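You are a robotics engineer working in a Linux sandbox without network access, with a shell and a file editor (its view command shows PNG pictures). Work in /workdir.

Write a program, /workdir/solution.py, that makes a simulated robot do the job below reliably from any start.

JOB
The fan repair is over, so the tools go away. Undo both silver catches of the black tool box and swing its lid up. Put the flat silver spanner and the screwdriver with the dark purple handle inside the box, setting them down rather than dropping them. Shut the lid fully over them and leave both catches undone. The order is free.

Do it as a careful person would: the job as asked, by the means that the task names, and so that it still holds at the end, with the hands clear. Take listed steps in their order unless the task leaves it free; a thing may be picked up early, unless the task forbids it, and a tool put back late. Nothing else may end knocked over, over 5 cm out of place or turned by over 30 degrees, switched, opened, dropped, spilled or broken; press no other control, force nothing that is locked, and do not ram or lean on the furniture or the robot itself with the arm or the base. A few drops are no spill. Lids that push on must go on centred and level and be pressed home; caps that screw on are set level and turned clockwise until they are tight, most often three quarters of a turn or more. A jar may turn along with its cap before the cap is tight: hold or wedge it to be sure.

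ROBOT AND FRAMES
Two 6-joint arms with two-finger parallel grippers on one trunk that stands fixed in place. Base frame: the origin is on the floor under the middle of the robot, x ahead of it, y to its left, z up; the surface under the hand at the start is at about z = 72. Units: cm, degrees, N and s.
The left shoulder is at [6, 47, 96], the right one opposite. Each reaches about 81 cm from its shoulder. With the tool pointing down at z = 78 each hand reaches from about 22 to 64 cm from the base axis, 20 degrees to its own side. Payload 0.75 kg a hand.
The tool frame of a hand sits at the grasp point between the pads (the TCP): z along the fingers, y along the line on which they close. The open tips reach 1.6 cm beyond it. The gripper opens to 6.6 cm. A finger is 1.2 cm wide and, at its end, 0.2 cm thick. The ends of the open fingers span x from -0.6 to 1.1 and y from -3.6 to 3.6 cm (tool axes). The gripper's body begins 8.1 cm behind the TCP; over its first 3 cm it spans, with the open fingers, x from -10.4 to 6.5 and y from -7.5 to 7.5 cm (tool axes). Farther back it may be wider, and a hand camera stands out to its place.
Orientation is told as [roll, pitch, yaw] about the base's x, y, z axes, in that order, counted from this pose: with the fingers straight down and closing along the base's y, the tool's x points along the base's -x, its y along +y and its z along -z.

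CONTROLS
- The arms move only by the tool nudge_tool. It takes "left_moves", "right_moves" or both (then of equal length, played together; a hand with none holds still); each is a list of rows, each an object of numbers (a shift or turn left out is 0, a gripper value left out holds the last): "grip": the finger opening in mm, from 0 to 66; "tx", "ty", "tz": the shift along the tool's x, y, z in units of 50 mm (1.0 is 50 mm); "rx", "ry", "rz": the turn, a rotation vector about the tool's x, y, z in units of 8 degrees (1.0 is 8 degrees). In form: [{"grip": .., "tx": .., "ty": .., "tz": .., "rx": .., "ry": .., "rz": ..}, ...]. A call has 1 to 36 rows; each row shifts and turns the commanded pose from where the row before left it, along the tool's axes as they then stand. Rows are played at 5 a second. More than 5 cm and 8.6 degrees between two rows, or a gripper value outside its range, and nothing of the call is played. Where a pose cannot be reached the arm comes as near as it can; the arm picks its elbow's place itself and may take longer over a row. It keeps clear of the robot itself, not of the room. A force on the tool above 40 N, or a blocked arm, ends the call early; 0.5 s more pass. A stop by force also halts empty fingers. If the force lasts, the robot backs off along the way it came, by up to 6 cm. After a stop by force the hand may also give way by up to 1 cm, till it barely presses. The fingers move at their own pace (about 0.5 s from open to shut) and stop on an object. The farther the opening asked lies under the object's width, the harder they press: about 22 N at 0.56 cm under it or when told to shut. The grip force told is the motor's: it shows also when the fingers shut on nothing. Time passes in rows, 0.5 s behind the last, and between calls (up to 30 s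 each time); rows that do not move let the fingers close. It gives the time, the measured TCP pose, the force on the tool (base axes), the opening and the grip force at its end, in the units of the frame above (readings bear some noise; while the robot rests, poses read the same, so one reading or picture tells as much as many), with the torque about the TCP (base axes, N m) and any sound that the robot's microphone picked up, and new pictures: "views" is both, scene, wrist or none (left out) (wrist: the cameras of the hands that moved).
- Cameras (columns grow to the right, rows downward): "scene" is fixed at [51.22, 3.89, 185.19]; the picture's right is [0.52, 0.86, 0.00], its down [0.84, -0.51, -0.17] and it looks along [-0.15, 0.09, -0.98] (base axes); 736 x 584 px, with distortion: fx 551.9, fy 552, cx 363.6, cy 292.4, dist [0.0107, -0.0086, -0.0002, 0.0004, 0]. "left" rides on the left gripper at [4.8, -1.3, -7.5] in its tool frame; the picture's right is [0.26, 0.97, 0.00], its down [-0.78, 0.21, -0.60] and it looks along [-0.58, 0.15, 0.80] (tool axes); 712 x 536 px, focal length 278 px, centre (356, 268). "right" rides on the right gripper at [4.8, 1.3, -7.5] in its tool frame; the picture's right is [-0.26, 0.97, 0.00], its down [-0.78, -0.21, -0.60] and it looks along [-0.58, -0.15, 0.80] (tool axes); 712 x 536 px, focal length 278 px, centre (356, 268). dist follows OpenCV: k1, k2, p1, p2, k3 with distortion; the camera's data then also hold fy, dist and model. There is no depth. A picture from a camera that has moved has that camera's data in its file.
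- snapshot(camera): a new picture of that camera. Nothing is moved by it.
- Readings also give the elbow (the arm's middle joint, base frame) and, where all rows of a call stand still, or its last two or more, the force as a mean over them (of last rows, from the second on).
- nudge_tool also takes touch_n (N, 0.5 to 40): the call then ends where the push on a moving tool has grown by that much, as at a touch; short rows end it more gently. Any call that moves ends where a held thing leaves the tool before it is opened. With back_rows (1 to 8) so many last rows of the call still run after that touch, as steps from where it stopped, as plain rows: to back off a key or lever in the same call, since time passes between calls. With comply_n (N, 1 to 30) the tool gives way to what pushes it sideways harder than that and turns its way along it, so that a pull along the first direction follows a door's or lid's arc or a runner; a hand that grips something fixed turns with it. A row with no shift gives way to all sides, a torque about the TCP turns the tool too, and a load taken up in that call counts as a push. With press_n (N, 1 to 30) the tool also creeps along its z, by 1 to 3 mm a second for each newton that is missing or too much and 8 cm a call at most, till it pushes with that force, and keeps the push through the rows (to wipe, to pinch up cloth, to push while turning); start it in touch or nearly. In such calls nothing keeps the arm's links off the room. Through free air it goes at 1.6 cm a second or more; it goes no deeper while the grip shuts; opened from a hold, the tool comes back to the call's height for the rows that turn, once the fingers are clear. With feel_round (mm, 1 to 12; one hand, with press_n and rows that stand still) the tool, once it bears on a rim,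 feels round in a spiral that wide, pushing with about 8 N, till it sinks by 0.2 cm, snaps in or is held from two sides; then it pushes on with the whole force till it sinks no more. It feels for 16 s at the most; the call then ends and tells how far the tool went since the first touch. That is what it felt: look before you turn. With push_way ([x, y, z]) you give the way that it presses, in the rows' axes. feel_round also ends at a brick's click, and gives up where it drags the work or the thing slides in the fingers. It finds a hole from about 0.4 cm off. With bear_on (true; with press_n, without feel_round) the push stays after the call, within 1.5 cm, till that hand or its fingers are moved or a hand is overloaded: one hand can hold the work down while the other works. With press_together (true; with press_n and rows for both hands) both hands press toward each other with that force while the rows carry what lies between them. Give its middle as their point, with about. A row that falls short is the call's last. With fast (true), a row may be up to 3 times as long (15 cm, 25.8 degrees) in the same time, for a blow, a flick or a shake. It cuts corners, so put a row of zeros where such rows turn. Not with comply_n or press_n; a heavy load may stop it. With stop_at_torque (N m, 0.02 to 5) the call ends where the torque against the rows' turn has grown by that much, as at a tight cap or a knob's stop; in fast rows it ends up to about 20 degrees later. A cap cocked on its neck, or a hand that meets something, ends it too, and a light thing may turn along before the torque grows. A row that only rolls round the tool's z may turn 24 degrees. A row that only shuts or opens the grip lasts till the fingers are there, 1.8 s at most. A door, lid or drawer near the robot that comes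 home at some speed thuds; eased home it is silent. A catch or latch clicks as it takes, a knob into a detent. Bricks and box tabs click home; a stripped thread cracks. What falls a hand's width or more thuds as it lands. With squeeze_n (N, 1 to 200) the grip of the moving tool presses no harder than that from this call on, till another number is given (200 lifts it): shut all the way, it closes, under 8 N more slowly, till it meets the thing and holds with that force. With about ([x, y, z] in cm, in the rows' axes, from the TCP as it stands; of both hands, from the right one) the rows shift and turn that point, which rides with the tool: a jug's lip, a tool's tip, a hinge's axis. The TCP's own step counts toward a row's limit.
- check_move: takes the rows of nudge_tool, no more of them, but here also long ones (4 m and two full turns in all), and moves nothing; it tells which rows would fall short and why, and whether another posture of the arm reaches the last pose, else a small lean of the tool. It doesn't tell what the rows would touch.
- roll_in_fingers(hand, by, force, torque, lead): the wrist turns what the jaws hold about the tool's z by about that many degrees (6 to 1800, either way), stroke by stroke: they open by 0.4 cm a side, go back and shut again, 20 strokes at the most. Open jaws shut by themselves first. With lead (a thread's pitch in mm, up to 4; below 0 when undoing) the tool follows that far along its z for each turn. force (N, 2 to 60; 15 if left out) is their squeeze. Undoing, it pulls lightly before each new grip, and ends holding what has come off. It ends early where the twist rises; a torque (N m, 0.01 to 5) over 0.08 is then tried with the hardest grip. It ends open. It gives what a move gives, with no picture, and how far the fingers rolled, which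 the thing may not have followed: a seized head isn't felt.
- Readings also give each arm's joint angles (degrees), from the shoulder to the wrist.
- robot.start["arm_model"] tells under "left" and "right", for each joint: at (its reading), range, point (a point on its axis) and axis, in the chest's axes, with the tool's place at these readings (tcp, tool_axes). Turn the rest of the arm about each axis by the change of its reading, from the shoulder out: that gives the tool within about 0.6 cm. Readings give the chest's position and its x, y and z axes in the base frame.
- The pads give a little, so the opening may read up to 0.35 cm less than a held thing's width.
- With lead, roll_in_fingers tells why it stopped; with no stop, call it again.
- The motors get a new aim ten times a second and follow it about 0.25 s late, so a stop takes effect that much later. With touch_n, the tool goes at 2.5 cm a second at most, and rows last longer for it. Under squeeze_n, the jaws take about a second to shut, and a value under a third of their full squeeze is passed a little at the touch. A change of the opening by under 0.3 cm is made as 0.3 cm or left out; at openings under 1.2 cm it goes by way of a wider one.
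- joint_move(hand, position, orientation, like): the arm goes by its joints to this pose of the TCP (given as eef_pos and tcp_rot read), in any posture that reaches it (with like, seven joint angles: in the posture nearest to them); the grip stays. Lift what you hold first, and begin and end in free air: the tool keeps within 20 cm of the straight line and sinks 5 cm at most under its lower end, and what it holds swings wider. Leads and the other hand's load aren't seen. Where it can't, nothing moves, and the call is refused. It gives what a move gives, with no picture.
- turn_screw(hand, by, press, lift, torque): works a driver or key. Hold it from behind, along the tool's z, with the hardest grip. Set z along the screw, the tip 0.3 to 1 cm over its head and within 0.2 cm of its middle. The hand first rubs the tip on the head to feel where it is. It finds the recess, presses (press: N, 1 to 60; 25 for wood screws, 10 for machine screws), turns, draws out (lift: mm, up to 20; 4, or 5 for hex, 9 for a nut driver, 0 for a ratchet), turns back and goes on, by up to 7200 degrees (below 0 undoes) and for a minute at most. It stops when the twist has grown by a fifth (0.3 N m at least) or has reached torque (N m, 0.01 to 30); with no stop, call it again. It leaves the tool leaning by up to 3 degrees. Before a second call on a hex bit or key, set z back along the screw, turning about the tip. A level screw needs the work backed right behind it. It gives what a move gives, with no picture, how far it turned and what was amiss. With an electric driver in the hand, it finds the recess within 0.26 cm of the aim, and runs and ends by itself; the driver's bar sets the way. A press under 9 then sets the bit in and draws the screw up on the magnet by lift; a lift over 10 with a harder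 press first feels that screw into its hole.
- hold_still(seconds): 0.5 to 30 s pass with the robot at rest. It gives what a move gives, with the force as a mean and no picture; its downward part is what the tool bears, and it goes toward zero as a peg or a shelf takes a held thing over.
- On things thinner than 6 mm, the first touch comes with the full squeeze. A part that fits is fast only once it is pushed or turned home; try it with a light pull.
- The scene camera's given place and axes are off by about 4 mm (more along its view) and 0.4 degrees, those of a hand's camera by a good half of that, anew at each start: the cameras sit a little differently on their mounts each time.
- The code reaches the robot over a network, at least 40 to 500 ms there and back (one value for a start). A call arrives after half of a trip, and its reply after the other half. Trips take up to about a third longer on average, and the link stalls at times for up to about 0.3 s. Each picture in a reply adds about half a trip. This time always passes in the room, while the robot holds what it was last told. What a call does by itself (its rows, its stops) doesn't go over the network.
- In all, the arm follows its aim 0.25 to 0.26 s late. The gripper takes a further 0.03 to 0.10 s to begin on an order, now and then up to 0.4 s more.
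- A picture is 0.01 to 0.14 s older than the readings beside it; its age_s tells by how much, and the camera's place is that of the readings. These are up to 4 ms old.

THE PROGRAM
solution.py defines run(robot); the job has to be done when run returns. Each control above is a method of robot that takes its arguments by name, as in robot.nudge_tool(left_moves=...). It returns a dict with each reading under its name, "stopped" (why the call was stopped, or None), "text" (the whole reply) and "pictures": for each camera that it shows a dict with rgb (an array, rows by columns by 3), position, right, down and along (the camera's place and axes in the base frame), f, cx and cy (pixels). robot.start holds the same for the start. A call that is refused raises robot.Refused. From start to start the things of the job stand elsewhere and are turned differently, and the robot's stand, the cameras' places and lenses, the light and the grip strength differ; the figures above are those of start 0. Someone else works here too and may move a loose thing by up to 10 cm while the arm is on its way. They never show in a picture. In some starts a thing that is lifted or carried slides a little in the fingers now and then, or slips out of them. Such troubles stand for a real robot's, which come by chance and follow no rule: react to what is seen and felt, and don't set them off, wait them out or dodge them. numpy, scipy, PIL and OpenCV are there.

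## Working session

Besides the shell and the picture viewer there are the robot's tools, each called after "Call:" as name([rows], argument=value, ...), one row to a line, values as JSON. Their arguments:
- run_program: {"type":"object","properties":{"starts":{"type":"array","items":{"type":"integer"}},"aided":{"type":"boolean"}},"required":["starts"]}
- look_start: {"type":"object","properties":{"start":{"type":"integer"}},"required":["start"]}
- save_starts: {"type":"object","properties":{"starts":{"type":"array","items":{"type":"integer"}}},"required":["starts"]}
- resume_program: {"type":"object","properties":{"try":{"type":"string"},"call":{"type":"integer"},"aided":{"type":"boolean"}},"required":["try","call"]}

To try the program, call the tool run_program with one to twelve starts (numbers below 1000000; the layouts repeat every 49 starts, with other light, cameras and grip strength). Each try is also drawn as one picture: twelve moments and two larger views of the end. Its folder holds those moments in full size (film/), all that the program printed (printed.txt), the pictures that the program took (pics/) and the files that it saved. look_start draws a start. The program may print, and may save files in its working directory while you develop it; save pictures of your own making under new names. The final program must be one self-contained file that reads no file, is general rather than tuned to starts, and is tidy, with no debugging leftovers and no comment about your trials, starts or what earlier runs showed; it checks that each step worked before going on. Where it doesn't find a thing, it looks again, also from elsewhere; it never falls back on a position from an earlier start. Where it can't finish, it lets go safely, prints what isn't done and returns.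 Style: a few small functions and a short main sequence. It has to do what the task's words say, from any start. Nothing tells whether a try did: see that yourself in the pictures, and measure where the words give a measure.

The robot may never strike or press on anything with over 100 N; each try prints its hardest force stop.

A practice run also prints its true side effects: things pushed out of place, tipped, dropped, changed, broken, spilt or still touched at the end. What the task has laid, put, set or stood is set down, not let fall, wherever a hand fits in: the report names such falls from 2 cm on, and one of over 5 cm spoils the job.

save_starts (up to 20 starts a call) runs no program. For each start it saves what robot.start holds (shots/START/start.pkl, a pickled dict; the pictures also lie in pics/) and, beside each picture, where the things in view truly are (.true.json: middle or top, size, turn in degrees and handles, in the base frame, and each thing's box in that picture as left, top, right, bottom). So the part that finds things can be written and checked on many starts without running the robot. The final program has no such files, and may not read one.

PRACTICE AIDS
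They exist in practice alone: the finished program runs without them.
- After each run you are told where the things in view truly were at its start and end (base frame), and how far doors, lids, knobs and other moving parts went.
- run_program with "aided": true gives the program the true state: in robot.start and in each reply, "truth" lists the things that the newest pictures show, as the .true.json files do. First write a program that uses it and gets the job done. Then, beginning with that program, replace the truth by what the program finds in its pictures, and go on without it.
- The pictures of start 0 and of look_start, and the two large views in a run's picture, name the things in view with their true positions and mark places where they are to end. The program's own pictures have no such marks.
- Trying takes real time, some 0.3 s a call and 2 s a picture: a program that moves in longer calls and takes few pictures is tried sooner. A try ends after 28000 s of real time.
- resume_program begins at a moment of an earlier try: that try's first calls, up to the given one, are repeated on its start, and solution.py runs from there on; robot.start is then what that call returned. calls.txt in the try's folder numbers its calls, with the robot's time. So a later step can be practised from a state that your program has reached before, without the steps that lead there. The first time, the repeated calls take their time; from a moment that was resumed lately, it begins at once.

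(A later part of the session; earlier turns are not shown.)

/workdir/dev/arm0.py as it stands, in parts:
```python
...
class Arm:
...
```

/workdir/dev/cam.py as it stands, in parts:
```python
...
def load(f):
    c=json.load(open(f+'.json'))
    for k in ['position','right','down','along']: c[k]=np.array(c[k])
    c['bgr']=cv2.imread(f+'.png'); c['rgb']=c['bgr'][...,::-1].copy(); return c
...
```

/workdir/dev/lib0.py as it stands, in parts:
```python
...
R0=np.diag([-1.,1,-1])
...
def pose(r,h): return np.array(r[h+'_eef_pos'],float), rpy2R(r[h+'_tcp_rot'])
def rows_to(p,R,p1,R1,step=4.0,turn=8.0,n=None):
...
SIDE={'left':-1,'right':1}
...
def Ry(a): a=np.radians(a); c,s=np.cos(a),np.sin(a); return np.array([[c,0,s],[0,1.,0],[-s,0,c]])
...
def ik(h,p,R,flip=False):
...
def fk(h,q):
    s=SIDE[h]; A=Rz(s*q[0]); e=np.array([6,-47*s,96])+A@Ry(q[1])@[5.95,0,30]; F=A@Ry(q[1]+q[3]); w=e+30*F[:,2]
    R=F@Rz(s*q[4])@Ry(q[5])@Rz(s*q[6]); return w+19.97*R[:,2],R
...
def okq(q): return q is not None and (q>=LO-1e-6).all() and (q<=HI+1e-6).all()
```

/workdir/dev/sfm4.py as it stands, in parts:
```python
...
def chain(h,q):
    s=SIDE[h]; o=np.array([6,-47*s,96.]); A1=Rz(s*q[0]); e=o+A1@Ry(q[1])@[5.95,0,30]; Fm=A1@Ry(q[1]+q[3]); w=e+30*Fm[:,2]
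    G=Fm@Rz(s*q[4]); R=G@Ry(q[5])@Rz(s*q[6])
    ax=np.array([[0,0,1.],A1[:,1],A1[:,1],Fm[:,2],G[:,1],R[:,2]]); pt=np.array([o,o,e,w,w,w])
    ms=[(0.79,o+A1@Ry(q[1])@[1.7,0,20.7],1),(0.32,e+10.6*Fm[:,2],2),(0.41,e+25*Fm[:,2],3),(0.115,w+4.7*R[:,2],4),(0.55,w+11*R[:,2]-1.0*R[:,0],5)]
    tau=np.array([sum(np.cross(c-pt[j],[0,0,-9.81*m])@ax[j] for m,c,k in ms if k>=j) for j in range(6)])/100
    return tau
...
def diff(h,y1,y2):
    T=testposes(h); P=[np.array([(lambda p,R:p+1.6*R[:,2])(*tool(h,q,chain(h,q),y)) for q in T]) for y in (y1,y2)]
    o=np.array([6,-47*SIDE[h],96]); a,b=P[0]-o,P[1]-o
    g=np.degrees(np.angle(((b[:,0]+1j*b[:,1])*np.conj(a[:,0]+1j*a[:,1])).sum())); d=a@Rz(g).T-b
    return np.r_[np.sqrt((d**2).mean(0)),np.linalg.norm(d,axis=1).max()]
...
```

```bash
cd /workdir; cat > dev/e9.py <<'EOF'
def run(robot):
    st={'r':robot.start}; arms={h:Arm(robot,h,st) for h in SIDE}; log=[]
    for h,a in arms.items():
        p=np.array([35,-40*SIDE[h],112.])
        r=st['r']=robot.joint_move(hand=h,position=p.tolist(),orientation=[0,0,0],like=ik(h,p,R0).tolist())
        print(r['text']); a.cp,a.cR=p,R0
    rng=np.random.default_rng(1)
    q=ik('right',arms['right'].cp,R0)
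    def both(q0,q1,n=None):
        n=n or int(np.ceil(abs(q1-q0).max()/3))+1; rows={}
        for h,a in arms.items():
            rows[h+'_moves']=[]
            for t in np.linspace(0,1,n+1)[1:]:
                p,R=fk(h,q0+(q1-q0)*t); rows[h+'_moves']+=rows_to(a.cp,a.cR,p,R,n=1); a.cp,a.cR=p,R
        r=st['r']=robot.nudge_tool(**rows); assert not r['stopped'],r['stopped']
        log.append(dict(cmd=q1,n=n,**{h:ik(h,*pose(r,h)) for h in SIDE},F=[r[h+'_force'] for h in SIDE],t=r['t']))
    def safe(q):
        p,R=fk('right',q); w=p-20*R[:,2]
        return okq(q) and q[5]>20 and 104<p[2]<125 and w[2]>104 and -50<p[1]<-16 and p[0]>25 and -50<w[1]<-16
    k=0
    while k<50:
        q1=q+rng.normal(size=7)*[8,14,0,22,25,15,25]
        if not all(safe(q+(q1-q)*t) for t in np.linspace(0,1,8)): continue
        both(q,q1); q=q1; k+=1
    q1=ik('right',np.array([55,-35,108.]),Ry(-40)@R0); both(q,q1); q=q1
    for sg in (1,-1,1):
        for i in range(10): q1=q+sg*.3*np.array([1,1,0,-1,1,1,1]); both(q,q1,1); q=q1
    for i in range(3): both(q,q,5)
    pickle.dump(log,open('log.pkl','wb'))
EOF
cat dev/lib0.py dev/arm0.py dev/e9.py > solution.py
```

```text
(no output)
```

Call:
run_program(starts=[4,13,0,21], aided=true)

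```text
start 4: the program ran to its end; ended at 188 s after 86 calls; force stops 0; side effects: none; picture: runs/011_start4/film.png
truly, at the start (base frame, cm): left tool box catch middle [39.6, 6.2, 84.3], turned to 0.0 degrees (shut 0.0, open 100.0); right tool box catch middle [39.6, -16.2, 84.3], turned to 0.0 degrees (shut 0.0, open 100.0); tool box lid middle [50.8, -5.0, 88.7], turned to -0.0 degrees (shut 0.0, open 105.0); spanner middle [39.8, 20.7, 72.4], turned -7.0 degrees; tool box middle [50.9, -5.0, 78.1], turned -90.0 degrees; cross-head screwdriver middle [33.6, -0.7, 73.5], turned -71.0 degrees
truly, at the end (base frame, cm): left tool box catch middle [39.6, 6.2, 84.3], turned to 0.0 degrees (shut 0.0, open 100.0); right tool box catch middle [39.6, -16.2, 84.3], turned to 0.0 degrees (shut 0.0, open 100.0); tool box lid middle [50.8, -5.0, 88.7], turned to -0.0 degrees (shut 0.0, open 105.0); spanner middle [39.8, 20.7, 72.4], turned -7.0 degrees; tool box middle [50.9, -5.0, 78.1], turned -90.0 degrees; cross-head screwdriver middle [33.6, -0.7, 73.5], turned -71.0 degrees; spinner nut middle [60.0, 32.0, 73.3], turned -90.0 degrees; steel parts dish middle [58.0, 22.0, 73.3], turned -90.0 degrees
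truly, parts that move: left tool box catch turns from 0 (shut) to 100 (open) degrees: 0 at the start, 0 to 0 on the way, 0 at the end; right tool box catch turns from 0 (shut) to 100 (open) degrees: 0 at the start, 0 to 0 on the way, 0 at the end; tool box lid turns from 0 (shut) to 105 (open) degrees: -0 at the start, -0 to -0 on the way, -0 at the end
t: 1.9
left_eef_pos: [35.43, 39.83, 111.2]
left_tcp_rot: [0.3, 1.5, 0.0]
left_force: [14.0, -3.5, 8.1]
left_torque: [0.19, 0.27, 0.08]
left_finger_gap: 6.6
left_grip_force: 0.0
left_joint angles: [13.7, -9.0, 0.0, 90.2, 0.0, 100.4, 13.6]
left_elbow: [7.08, 46.69, 126.59]
right_eef_pos: [25.63, -13.48, 115.71]
right_tcp_rot: [-0.3, 0.3, 0.0]
right_force: [-0.9, 1.1, 0.8]
right_torque: [-0.05, -0.08, -0.04]
right_finger_gap: 6.6
right_grip_force: 0.1
right_joint angles: [59.6, 10.3, 0.0, 57.7, 0.2, 112.5, 59.6]
right_elbow: [11.7, -37.31, 124.48]
chest position: [0.0, -0.01, 96.02]
chest axes: [[1.0, 0.0, 0.0], [0.0, 1.0, 0.0], [0.0, 0.0, 1.0]]
t: 3.6
left_eef_pos: [35.4, 39.88, 111.17]
left_tcp_rot: [0.4, 1.5, 0.0]
left_force: [9.2, -2.2, 3.8]
left_torque: [-0.19, -0.26, 0.01]
left_finger_gap: 6.6
left_grip_force: 0.0
left_joint angles: [13.6, -9.1, 0.0, 90.3, 0.0, 100.3, 13.6]
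left_elbow: [7.08, 46.69, 126.59]
right_eef_pos: [35.36, -39.76, 111.16]
right_tcp_rot: [-0.4, 1.7, 0.1]
right_force: [13.1, 4.4, 7.7]
right_torque: [-0.05, 0.45, -0.03]
right_finger_gap: 6.6
right_grip_force: 0.1
right_joint angles: [13.8, -9.0, 0.0, 90.2, 0.0, 100.5, 13.7]
right_elbow: [7.22, -46.71, 126.62]
chest position: [0.0, -0.01, 96.02]
chest axes: [[1.0, 0.0, 0.0], [0.0, 1.0, 0.0], [0.0, 0.0, 1.0]]

start 13: the program ran to its end; ended at 190 s after 86 calls; force stops 0; side effects: none; picture: runs/011_start13/film.png
truly, at the start (base frame, cm): left tool box catch middle [39.6, 6.2, 84.3], turned to 0.0 degrees (shut 0.0, open 100.0); right tool box catch middle [39.6, -16.2, 84.3], turned to 0.0 degrees (shut 0.0, open 100.0); tool box lid middle [50.8, -5.0, 88.7], turned to -0.0 degrees (shut 0.0, open 105.0); spanner middle [37.6, 35.2, 72.4], turned -24.0 degrees; tool box middle [50.9, -5.0, 78.1], turned -90.0 degrees; cross-head screwdriver middle [32.1, 12.5, 73.5], turned -114.0 degrees
truly, at the end (base frame, cm): left tool box catch middle [39.6, 6.2, 84.3], turned to 0.0 degrees (shut 0.0, open 100.0); right tool box catch middle [39.6, -16.2, 84.3], turned to 0.0 degrees (shut 0.0, open 100.0); tool box lid middle [50.8, -5.0, 88.7], turned to -0.0 degrees (shut 0.0, open 105.0); spanner middle [37.6, 35.2, 72.4], turned -24.0 degrees; tool box middle [50.9, -5.0, 78.1], turned -90.0 degrees; cross-head screwdriver middle [32.1, 12.5, 73.5], turned -114.0 degrees; spinner nut middle [60.0, 32.0, 73.3], turned -90.0 degrees; steel parts dish middle [58.0, 22.0, 73.3], turned -90.0 degrees; guard nut middle [62.0, 41.0, 72.8], turned -90.0 degrees; grease brush middle [53.4, 45.0, 72.4], turned -90.0 degrees; small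 oil cup middle [57.0, 55.0, 73.4], turned -90.0 degrees; rim ring clip middle [69.4, 58.4, 72.7], turned to 80.0 degrees (shut 0.0, open 80.0)
truly, parts that move: left tool box catch turns from 0 (shut) to 100 (open) degrees: 0 at the start, 0 to 0 on the way, 0 at the end; right tool box catch turns from 0 (shut) to 100 (open) degrees: 0 at the start, 0 to 0 on the way, 0 at the end; tool box lid turns from 0 (shut) to 105 (open) degrees: -0 at the start, -0 to -0 on the way, -0 at the end; rim ring clip turns from 0 (shut) to 80 (open) degrees: 80 at the start, 80 to 80 on the way, 80 at the end
t: 1.7
left_eef_pos: [35.4, 39.76, 111.24]
left_tcp_rot: [0.6, 1.8, 0.2]
left_force: [13.2, -5.1, 8.8]
left_torque: [0.01, 0.43, 0.0]
left_finger_gap: 6.6
left_grip_force: 0.1
left_joint angles: [13.9, -8.8, 0.0, 89.8, -0.1, 100.9, 14.0]
left_elbow: [7.29, 46.71, 126.6]
right_eef_pos: [26.9, -10.88, 115.67]
right_tcp_rot: [-0.6, 0.3, 0.0]
right_force: [-1.4, -2.0, -2.5]
right_torque: [0.23, -0.03, -0.01]
right_finger_gap: 6.6
right_grip_force: 0.1
right_joint angles: [60.0, 17.9, 0.0, 46.5, -0.1, 116.2, 59.9]
right_elbow: [13.49, -34.09, 122.7]
chest position: [0.0, 0.01, 95.97]
chest axes: [[1.0, 0.0, 0.0], [0.0, 1.0, 0.0], [0.0, 0.0, 1.0]]
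t: 3.4
left_eef_pos: [35.32, 39.83, 111.2]
left_tcp_rot: [0.6, 1.8, 0.2]
left_force: [12.9, -4.2, 7.0]
left_torque: [0.06, 0.44, 0.04]
left_finger_gap: 6.6
left_grip_force: 0.1
left_joint angles: [13.8, -9.0, 0.0, 90.2, -0.1, 100.7, 14.0]
left_elbow: [7.22, 46.7, 126.6]
right_eef_pos: [35.35, -39.74, 111.3]
right_tcp_rot: [-0.5, 1.6, 0.2]
right_force: [12.2, 3.4, 7.3]
right_torque: [0.0, 0.32, -0.01]
right_finger_gap: 6.6
right_grip_force: 0.2
right_joint angles: [13.9, -9.0, 0.0, 90.0, -0.1, 100.7, 13.7]
right_elbow: [7.12, -46.72, 126.62]
chest position: [0.0, 0.01, 95.97]
chest axes: [[1.0, -0.0001, 0.0], [0.0001, 1.0, 0.0], [0.0, 0.0, 1.0]]

start 0: the program ran to its end; ended at 199 s after 86 calls; force stops 0; side effects: none; picture: runs/011_start0/film.png
truly, at the start (base frame, cm): left tool box catch middle [34.6, 1.2, 84.3], turned to 0.0 degrees (shut 0.0, open 100.0); right tool box catch middle [34.6, -21.2, 84.3], turned to 0.0 degrees (shut 0.0, open 100.0); tool box lid middle [45.8, -10.0, 88.7], turned to -0.0 degrees (shut 0.0, open 105.0); spanner middle [35.7, 32.0, 72.4], turned -126.0 degrees; tool box middle [45.9, -10.0, 78.1], turned -90.0 degrees; cross-head screwdriver middle [27.9, -8.3, 73.5], turned -88.0 degrees
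truly, at the end (base frame, cm): left tool box catch middle [34.6, 1.2, 84.3], turned to 0.0 degrees (shut 0.0, open 100.0); right tool box catch middle [34.6, -21.2, 84.3], turned to 0.0 degrees (shut 0.0, open 100.0); tool box lid middle [45.8, -10.0, 88.7], turned to -0.0 degrees (shut 0.0, open 105.0); spanner middle [35.7, 32.0, 72.4], turned -126.0 degrees; tool box middle [45.9, -10.0, 78.1], turned -90.0 degrees; cross-head screwdriver middle [27.9, -8.3, 73.5], turned -88.0 degrees; spinner nut middle [55.0, 27.0, 73.3], turned -90.0 degrees; guard nut middle [57.0, 36.0, 72.8], turned -90.0 degrees; grease brush middle [48.4, 40.0, 72.4], turned -90.0 degrees; steel parts dish middle [53.0, 17.0, 73.3], turned -90.0 degrees; small oil cup middle [52.0, 50.0, 73.4], turned -90.0 degrees; rim ring clip middle [64.4, 53.4, 72.7], turned to 80.0 degrees (shut 0.0, open 80.0)
truly, parts that move: left tool box catch turns from 0 (shut) to 100 (open) degrees: 0 at the start, 0 to 0 on the way, 0 at the end; right tool box catch turns from 0 (shut) to 100 (open) degrees: 0 at the start, 0 to 0 on the way, 0 at the end; tool box lid turns from 0 (shut) to 105 (open) degrees: -0 at the start, -0 to -0 on the way, -0 at the end; rim ring clip turns from 0 (shut) to 80 (open) degrees: 80 at the start, 80 to 80 on the way, 80 at the end
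t: 1.1
left_eef_pos: [34.79, 40.24, 111.87]
left_tcp_rot: [0.1, 0.4, 0.1]
left_force: [-3.8, 1.3, 0.4]
left_torque: [0.19, 0.32, -0.03]
left_finger_gap: 6.61
left_grip_force: 0.1
left_joint angles: [13.2, -10.9, 0.0, 90.8, 0.0, 100.5, 13.2]
left_elbow: [6.21, 47.01, 126.6]
right_eef_pos: [25.33, -14.15, 115.69]
right_tcp_rot: [-0.6, 0.3, 0.1]
right_force: [-2.9, -4.8, -5.5]
right_torque: [0.28, -0.21, 0.0]
right_finger_gap: 6.61
right_grip_force: 0.1
right_joint angles: [59.5, 8.7, 0.0, 60.0, 0.0, 112.0, 59.4]
right_elbow: [11.3, -38.01, 124.8]
chest position: [0.01, 0.02, 95.99]
chest axes: [[1.0, 0.0, 0.0], [0.0, 1.0, 0.0], [0.0, 0.0, 1.0]]
t: 3.0
left_eef_pos: [34.86, 40.17, 111.78]
left_tcp_rot: [0.1, 0.4, -0.1]
left_force: [-4.3, 2.3, 0.4]
left_torque: [0.15, 0.35, -0.01]
left_finger_gap: 6.61
left_grip_force: 0.0
left_joint angles: [13.4, -10.7, 0.0, 90.8, 0.0, 100.4, 13.3]
left_elbow: [6.31, 46.9, 126.59]
right_eef_pos: [35.37, -39.7, 111.28]
right_tcp_rot: [-0.3, 1.6, -0.1]
right_force: [14.2, 4.9, 9.4]
right_torque: [0.04, 0.22, -0.04]
right_finger_gap: 6.61
right_grip_force: 0.0
right_joint angles: [13.9, -8.9, 0.0, 89.9, 0.1, 100.7, 13.9]
right_elbow: [7.22, -46.72, 126.62]
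chest position: [0.01, 0.02, 95.99]
chest axes: [[1.0, 0.0, 0.0], [0.0, 1.0, 0.0], [0.0, 0.0, 1.0]]

start 21: the program ran to its end; ended at 190 s after 86 calls; force stops 0; side effects: none; picture: runs/011_start21/film.png
truly, at the start (base frame, cm): left tool box catch middle [44.6, 11.2, 84.3], turned to 0.0 degrees (shut 0.0, open 100.0); right tool box catch middle [44.6, -11.2, 84.3], turned to 0.0 degrees (shut 0.0, open 100.0); tool box lid middle [55.8, 0.0, 88.7], turned to -0.0 degrees (shut 0.0, open 105.0); spanner middle [38.6, 36.3, 72.4], turned -8.0 degrees; tool box middle [55.9, 0.0, 78.1], turned -90.0 degrees; cross-head screwdriver middle [29.3, 17.4, 73.5], turned -92.0 degrees
truly, at the end (base frame, cm): left tool box catch middle [44.6, 11.2, 84.3], turned to 0.0 degrees (shut 0.0, open 100.0); right tool box catch middle [44.6, -11.2, 84.3], turned to 0.0 degrees (shut 0.0, open 100.0); tool box lid middle [55.8, 0.0, 88.7], turned to -0.0 degrees (shut 0.0, open 105.0); spanner middle [38.6, 36.3, 72.4], turned -8.0 degrees; tool box middle [55.9, 0.0, 78.1], turned -90.0 degrees; cross-head screwdriver middle [29.3, 17.4, 73.5], turned -92.0 degrees; steel parts dish middle [63.0, 27.0, 73.3], turned -90.0 degrees; spinner nut middle [65.0, 37.0, 73.3], turned -90.0 degrees; guard nut middle [67.0, 46.0, 72.8], turned -90.0 degrees; grease brush middle [58.4, 50.0, 72.4], turned -90.0 degrees; small oil cup middle [62.0, 60.0, 73.4], turned -90.0 degrees
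truly, parts that move: left tool box catch turns from 0 (shut) to 100 (open) degrees: 0 at the start, 0 to 0 on the way, 0 at the end; right tool box catch turns from 0 (shut) to 100 (open) degrees: 0 at the start, 0 to 0 on the way, 0 at the end; tool box lid turns from 0 (shut) to 105 (open) degrees: -0 at the start, -0 to -0 on the way, -0 at the end
t: 1.5
left_eef_pos: [35.38, 39.75, 111.21]
left_tcp_rot: [0.4, 1.7, 0.2]
left_force: [14.0, -3.2, 9.2]
left_torque: [-0.02, 0.34, 0.02]
left_finger_gap: 6.6
left_grip_force: 0.1
left_joint angles: [13.8, -8.9, 0.0, 90.1, 0.1, 100.6, 14.0]
left_elbow: [7.19, 46.69, 126.6]
right_eef_pos: [27.84, -8.35, 115.56]
right_tcp_rot: [-0.6, 0.3, 0.0]
right_force: [6.9, 11.6, 9.5]
right_torque: [-0.22, 0.21, 0.06]
right_finger_gap: 6.6
right_grip_force: 0.0
right_joint angles: [60.6, 27.0, 0.0, 31.9, 0.0, 121.8, 60.5]
right_elbow: [15.3, -30.5, 120.0]
chest position: [0.02, -0.0, 96.01]
chest axes: [[1.0, 0.0, 0.0], [0.0, 1.0, 0.0], [0.0, 0.0, 1.0]]
t: 3.5
left_eef_pos: [35.35, 39.81, 111.16]
left_tcp_rot: [0.4, 1.7, 0.3]
left_force: [13.0, -3.6, 8.0]
left_torque: [0.08, 0.33, 0.03]
left_finger_gap: 6.6
left_grip_force: 0.1
left_joint angles: [13.7, -9.0, 0.0, 90.3, 0.1, 100.6, 13.9]
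left_elbow: [7.08, 46.7, 126.59]
right_eef_pos: [35.39, -39.71, 111.21]
right_tcp_rot: [-0.4, 1.6, -0.1]
right_force: [14.2, 4.1, 9.1]
right_torque: [-0.03, 0.3, -0.03]
right_finger_gap: 6.6
right_grip_force: 0.0
right_joint angles: [13.9, -8.9, 0.0, 90.1, 0.0, 100.5, 14.0]
right_elbow: [7.2, -46.7, 126.59]
chest position: [0.02, -0.0, 96.01]
chest axes: [[1.0, -0.0001, 0.0], [0.0001, 1.0, 0.0], [0.0, 0.0, 1.0]]
```

```bash
cd /workdir; cat > dev/lag2.py <<'EOF'
import sys; sys.path.insert(0,'/workdir/dev')
sys.argv=['x','runs/010_start4']
from sfm4 import chain,pickle,np,SIDE,ix
import cv2
W=280;H=200;im=np.full((8*H,6*W,3),255,np.uint8);row=0
ALL={}
for run in [4,13,0,21]:
    log=pickle.load(open(f'runs/011_start{run}/log.pkl','rb'))
    for h in SIDE:
        c=np.array([l['cmd'] for l in log])[:,ix]; q=np.array([l[h] for l in log])[:,ix]
        tau=np.array([chain('right',l[h]) for l in log]); d=np.diff(c,axis=0); lag=(c-q)[1:]; tau=tau[1:]
        print(run,h,end=' ')
        for j in range(6):
            m=abs(d[:,j])>3; A=np.c_[np.ones(m.sum()),np.sign(d[m,j]),tau[m,j],abs(tau[m,j])*np.sign(d[m,j])]
            if j in(0,5,3,4): A=A[:,:2]
            x=np.linalg.lstsq(A,lag[m,j],rcond=None)[0]; print(x,(lag[m,j]-A@x).std().round(2),end=' | ')
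            cv2.line(im,(j*W,row*H+H//2),(j*W+W,row*H+H//2),(200,200,200));cv2.rectangle(im,(j*W,row*H),(j*W+W,row*H+H),0)
            for k,(dd,ll) in enumerate(zip(d[:,j],lag[:,j])):
                x=int(j*W+20+(tau[k,j]*12 if j==1 else tau[k,j]*25 if j==2 else k*2)) if k<50 else j*W+140+(k-50)*4
                cv2.circle(im,(x,int(row*H+H/2-ll*40)),2,(0,0,255) if dd>0 else (255,0,0),-1)
        print()
        row+=1
cv2.imwrite('v/a.png',im)
EOF
python dev/lag2.py
```

```text
4 left [-0.19  0.15] 0.13 | [-0.12  0.57 -0.2   0.1 ] 0.14 | [ 1.27  0.3  -0.49  0.06] 0.23 | [0.22 0.26] 0.34 | [-0.03  0.29] 0.22 | [-0.17  0.15] 0.23 | 
4 right [-0.13  0.22] 0.12 | [-0.07  0.61 -0.2   0.09] 0.2 | [ 0.99 -0.83 -0.41  0.37] 0.3 | [0.16 0.29] 0.3 | [0.04 0.36] 0.26 | [-0.12  0.26] 0.23 | 
13 left [-0.16  0.16] 0.11 | [-0.18  0.49 -0.17  0.1 ] 0.15 | [ 0.99  0.06 -0.43  0.11] 0.23 | [0.26 0.29] 0.33 | [0.06 0.3 ] 0.23 | [-0.13  0.23] 0.24 | 
13 right [-0.18  0.16] 0.14 | [-0.02  0.42 -0.21  0.11] 0.14 | [ 1.28 -0.55 -0.51  0.29] 0.23 | [0.25 0.3 ] 0.33 | [0.05 0.3 ] 0.25 | [-0.18  0.14] 0.27 | 
0 left [-0.16  0.2 ] 0.13 | [-0.07  0.38 -0.21  0.13] 0.11 | [ 1.19 -0.45 -0.48  0.27] 0.25 | [0.24 0.36] 0.3 | [0.01 0.3 ] 0.22 | [-0.16  0.2 ] 0.19 | 
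0 right [-0.16  0.16] 0.13 | [ 0.04  0.49 -0.21  0.1 ] 0.16 | [ 0.75  0.69 -0.36 -0.04] 0.23 | [0.19 0.29] 0.28 | [0.02 0.27] 0.21 | [-0.15  0.22] 0.22 | 
21 left [-0.18  0.15] 0.15 | [-0.13  0.63 -0.18  0.1 ] 0.17 | [ 0.37 -0.8  -0.25  0.37] 0.27 | [0.2  0.26] 0.4 | [0.08 0.31] 0.24 | [-0.17  0.18] 0.36 | 
21 right [-0.14  0.16] 0.15 | [-0.29  0.5  -0.15  0.11] 0.17 | [ 0.66  0.44 -0.34  0.03] 0.26 | [0.2 0.3] 0.37 | [0.06 0.28] 0.21 | [-0.06  0.24] 0.23 | 
```

View /workdir/v/a.png

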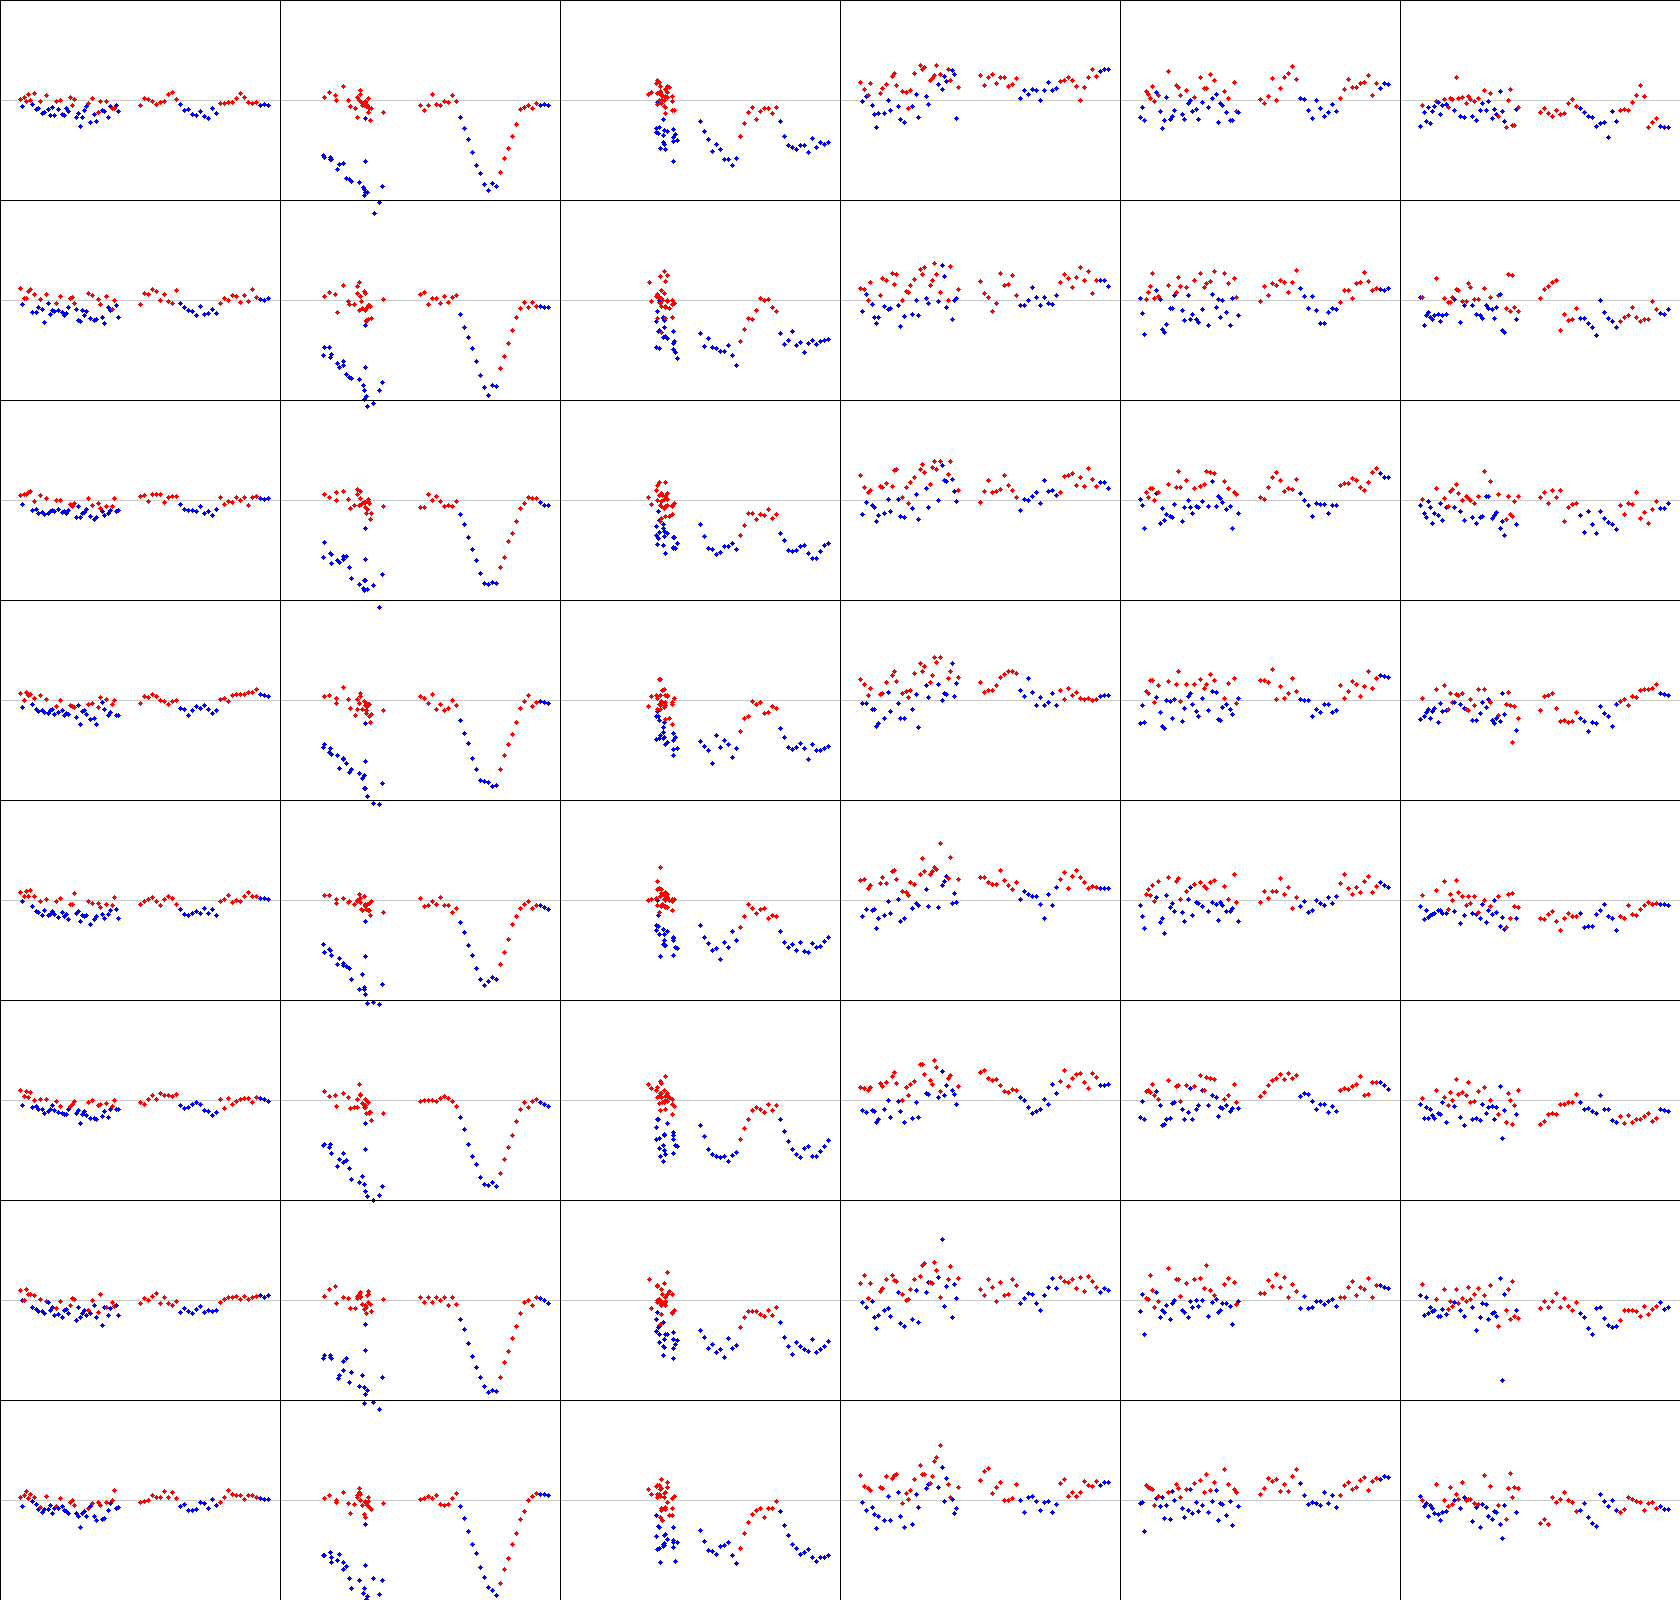

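```bash
cd /workdir; ls runs/010_start4/pics | grep png | head -50 | tr '\n' ' '; cat mont.py; python - <<'EOF'
import glob,sys
sys.path.insert(0,'.')
import cv2,numpy as np
f=sorted(glob.glob('runs/010_start4/pics/*.png'))
ims=[cv2.imread(f[i]) for i in (5,8,19,22,53,63,71,76,84)]
cv2.imwrite('v/a.png',np.vstack([np.hstack(ims[i:i+3]) for i in (0,3,6)]))
EOF
```

```text
000_left.png 000_right.png 000_scene.png 004_right.png 006_right.png 009_right.png 011_right.png 014_right.png 016_right.png 019_right.png 021_right.png 024_right.png 026_right.png 029_right.png 031_right.png 034_right.png 036_right.png 039_right.png 042_right.png 044_right.png 047_right.png 049_right.png 052_right.png 054_right.png 057_right.png 059_right.png 062_right.png 064_right.png 067_right.png 069_right.png 072_right.png 074_right.png 077_right.png 079_right.png 082_right.png 084_right.png 086_right.png 089_right.png 092_right.png 094_right.png 096_right.png 099_right.png 101_right.png 104_right.png 106_right.png 109_right.png 111_right.png 114_right.png 118_left.png 120_left.png import sys,cv2,numpy as np
def mont(ims,cols,scale=1.0,labels=None):
    ims=[cv2.resize(i,None,fx=scale,fy=scale,interpolation=cv2.INTER_AREA if scale<1 else cv2.INTER_CUBIC) for i in ims]
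    h=max(i.shape[0] for i in ims);w=max(i.shape[1] for i in ims)
    rows=(len(ims)+cols-1)//cols
    M=np.zeros((rows*h,cols*w,3),np.uint8)
    for k,i in enumerate(ims):
        if labels: 
            i=i.copy();cv2.putText(i,str(labels[k]),(4,16),0,0.55,(0,255,255),2)
        M[k//cols*h:k//cols*h+i.shape[0],k%cols*w:k%cols*w+i.shape[1]]=i
    return M
if __name__=='__main__':
    out,cols,scale=sys.argv[1],int(sys.argv[2]),float(sys.argv[3])
    fs=sys.argv[4:]
    cv2.imwrite(out,mont([cv2.imread(f) for f in fs],cols,scale,[f.replace('/pics','').replace('.png','')[-22:] for f in fs]))
```

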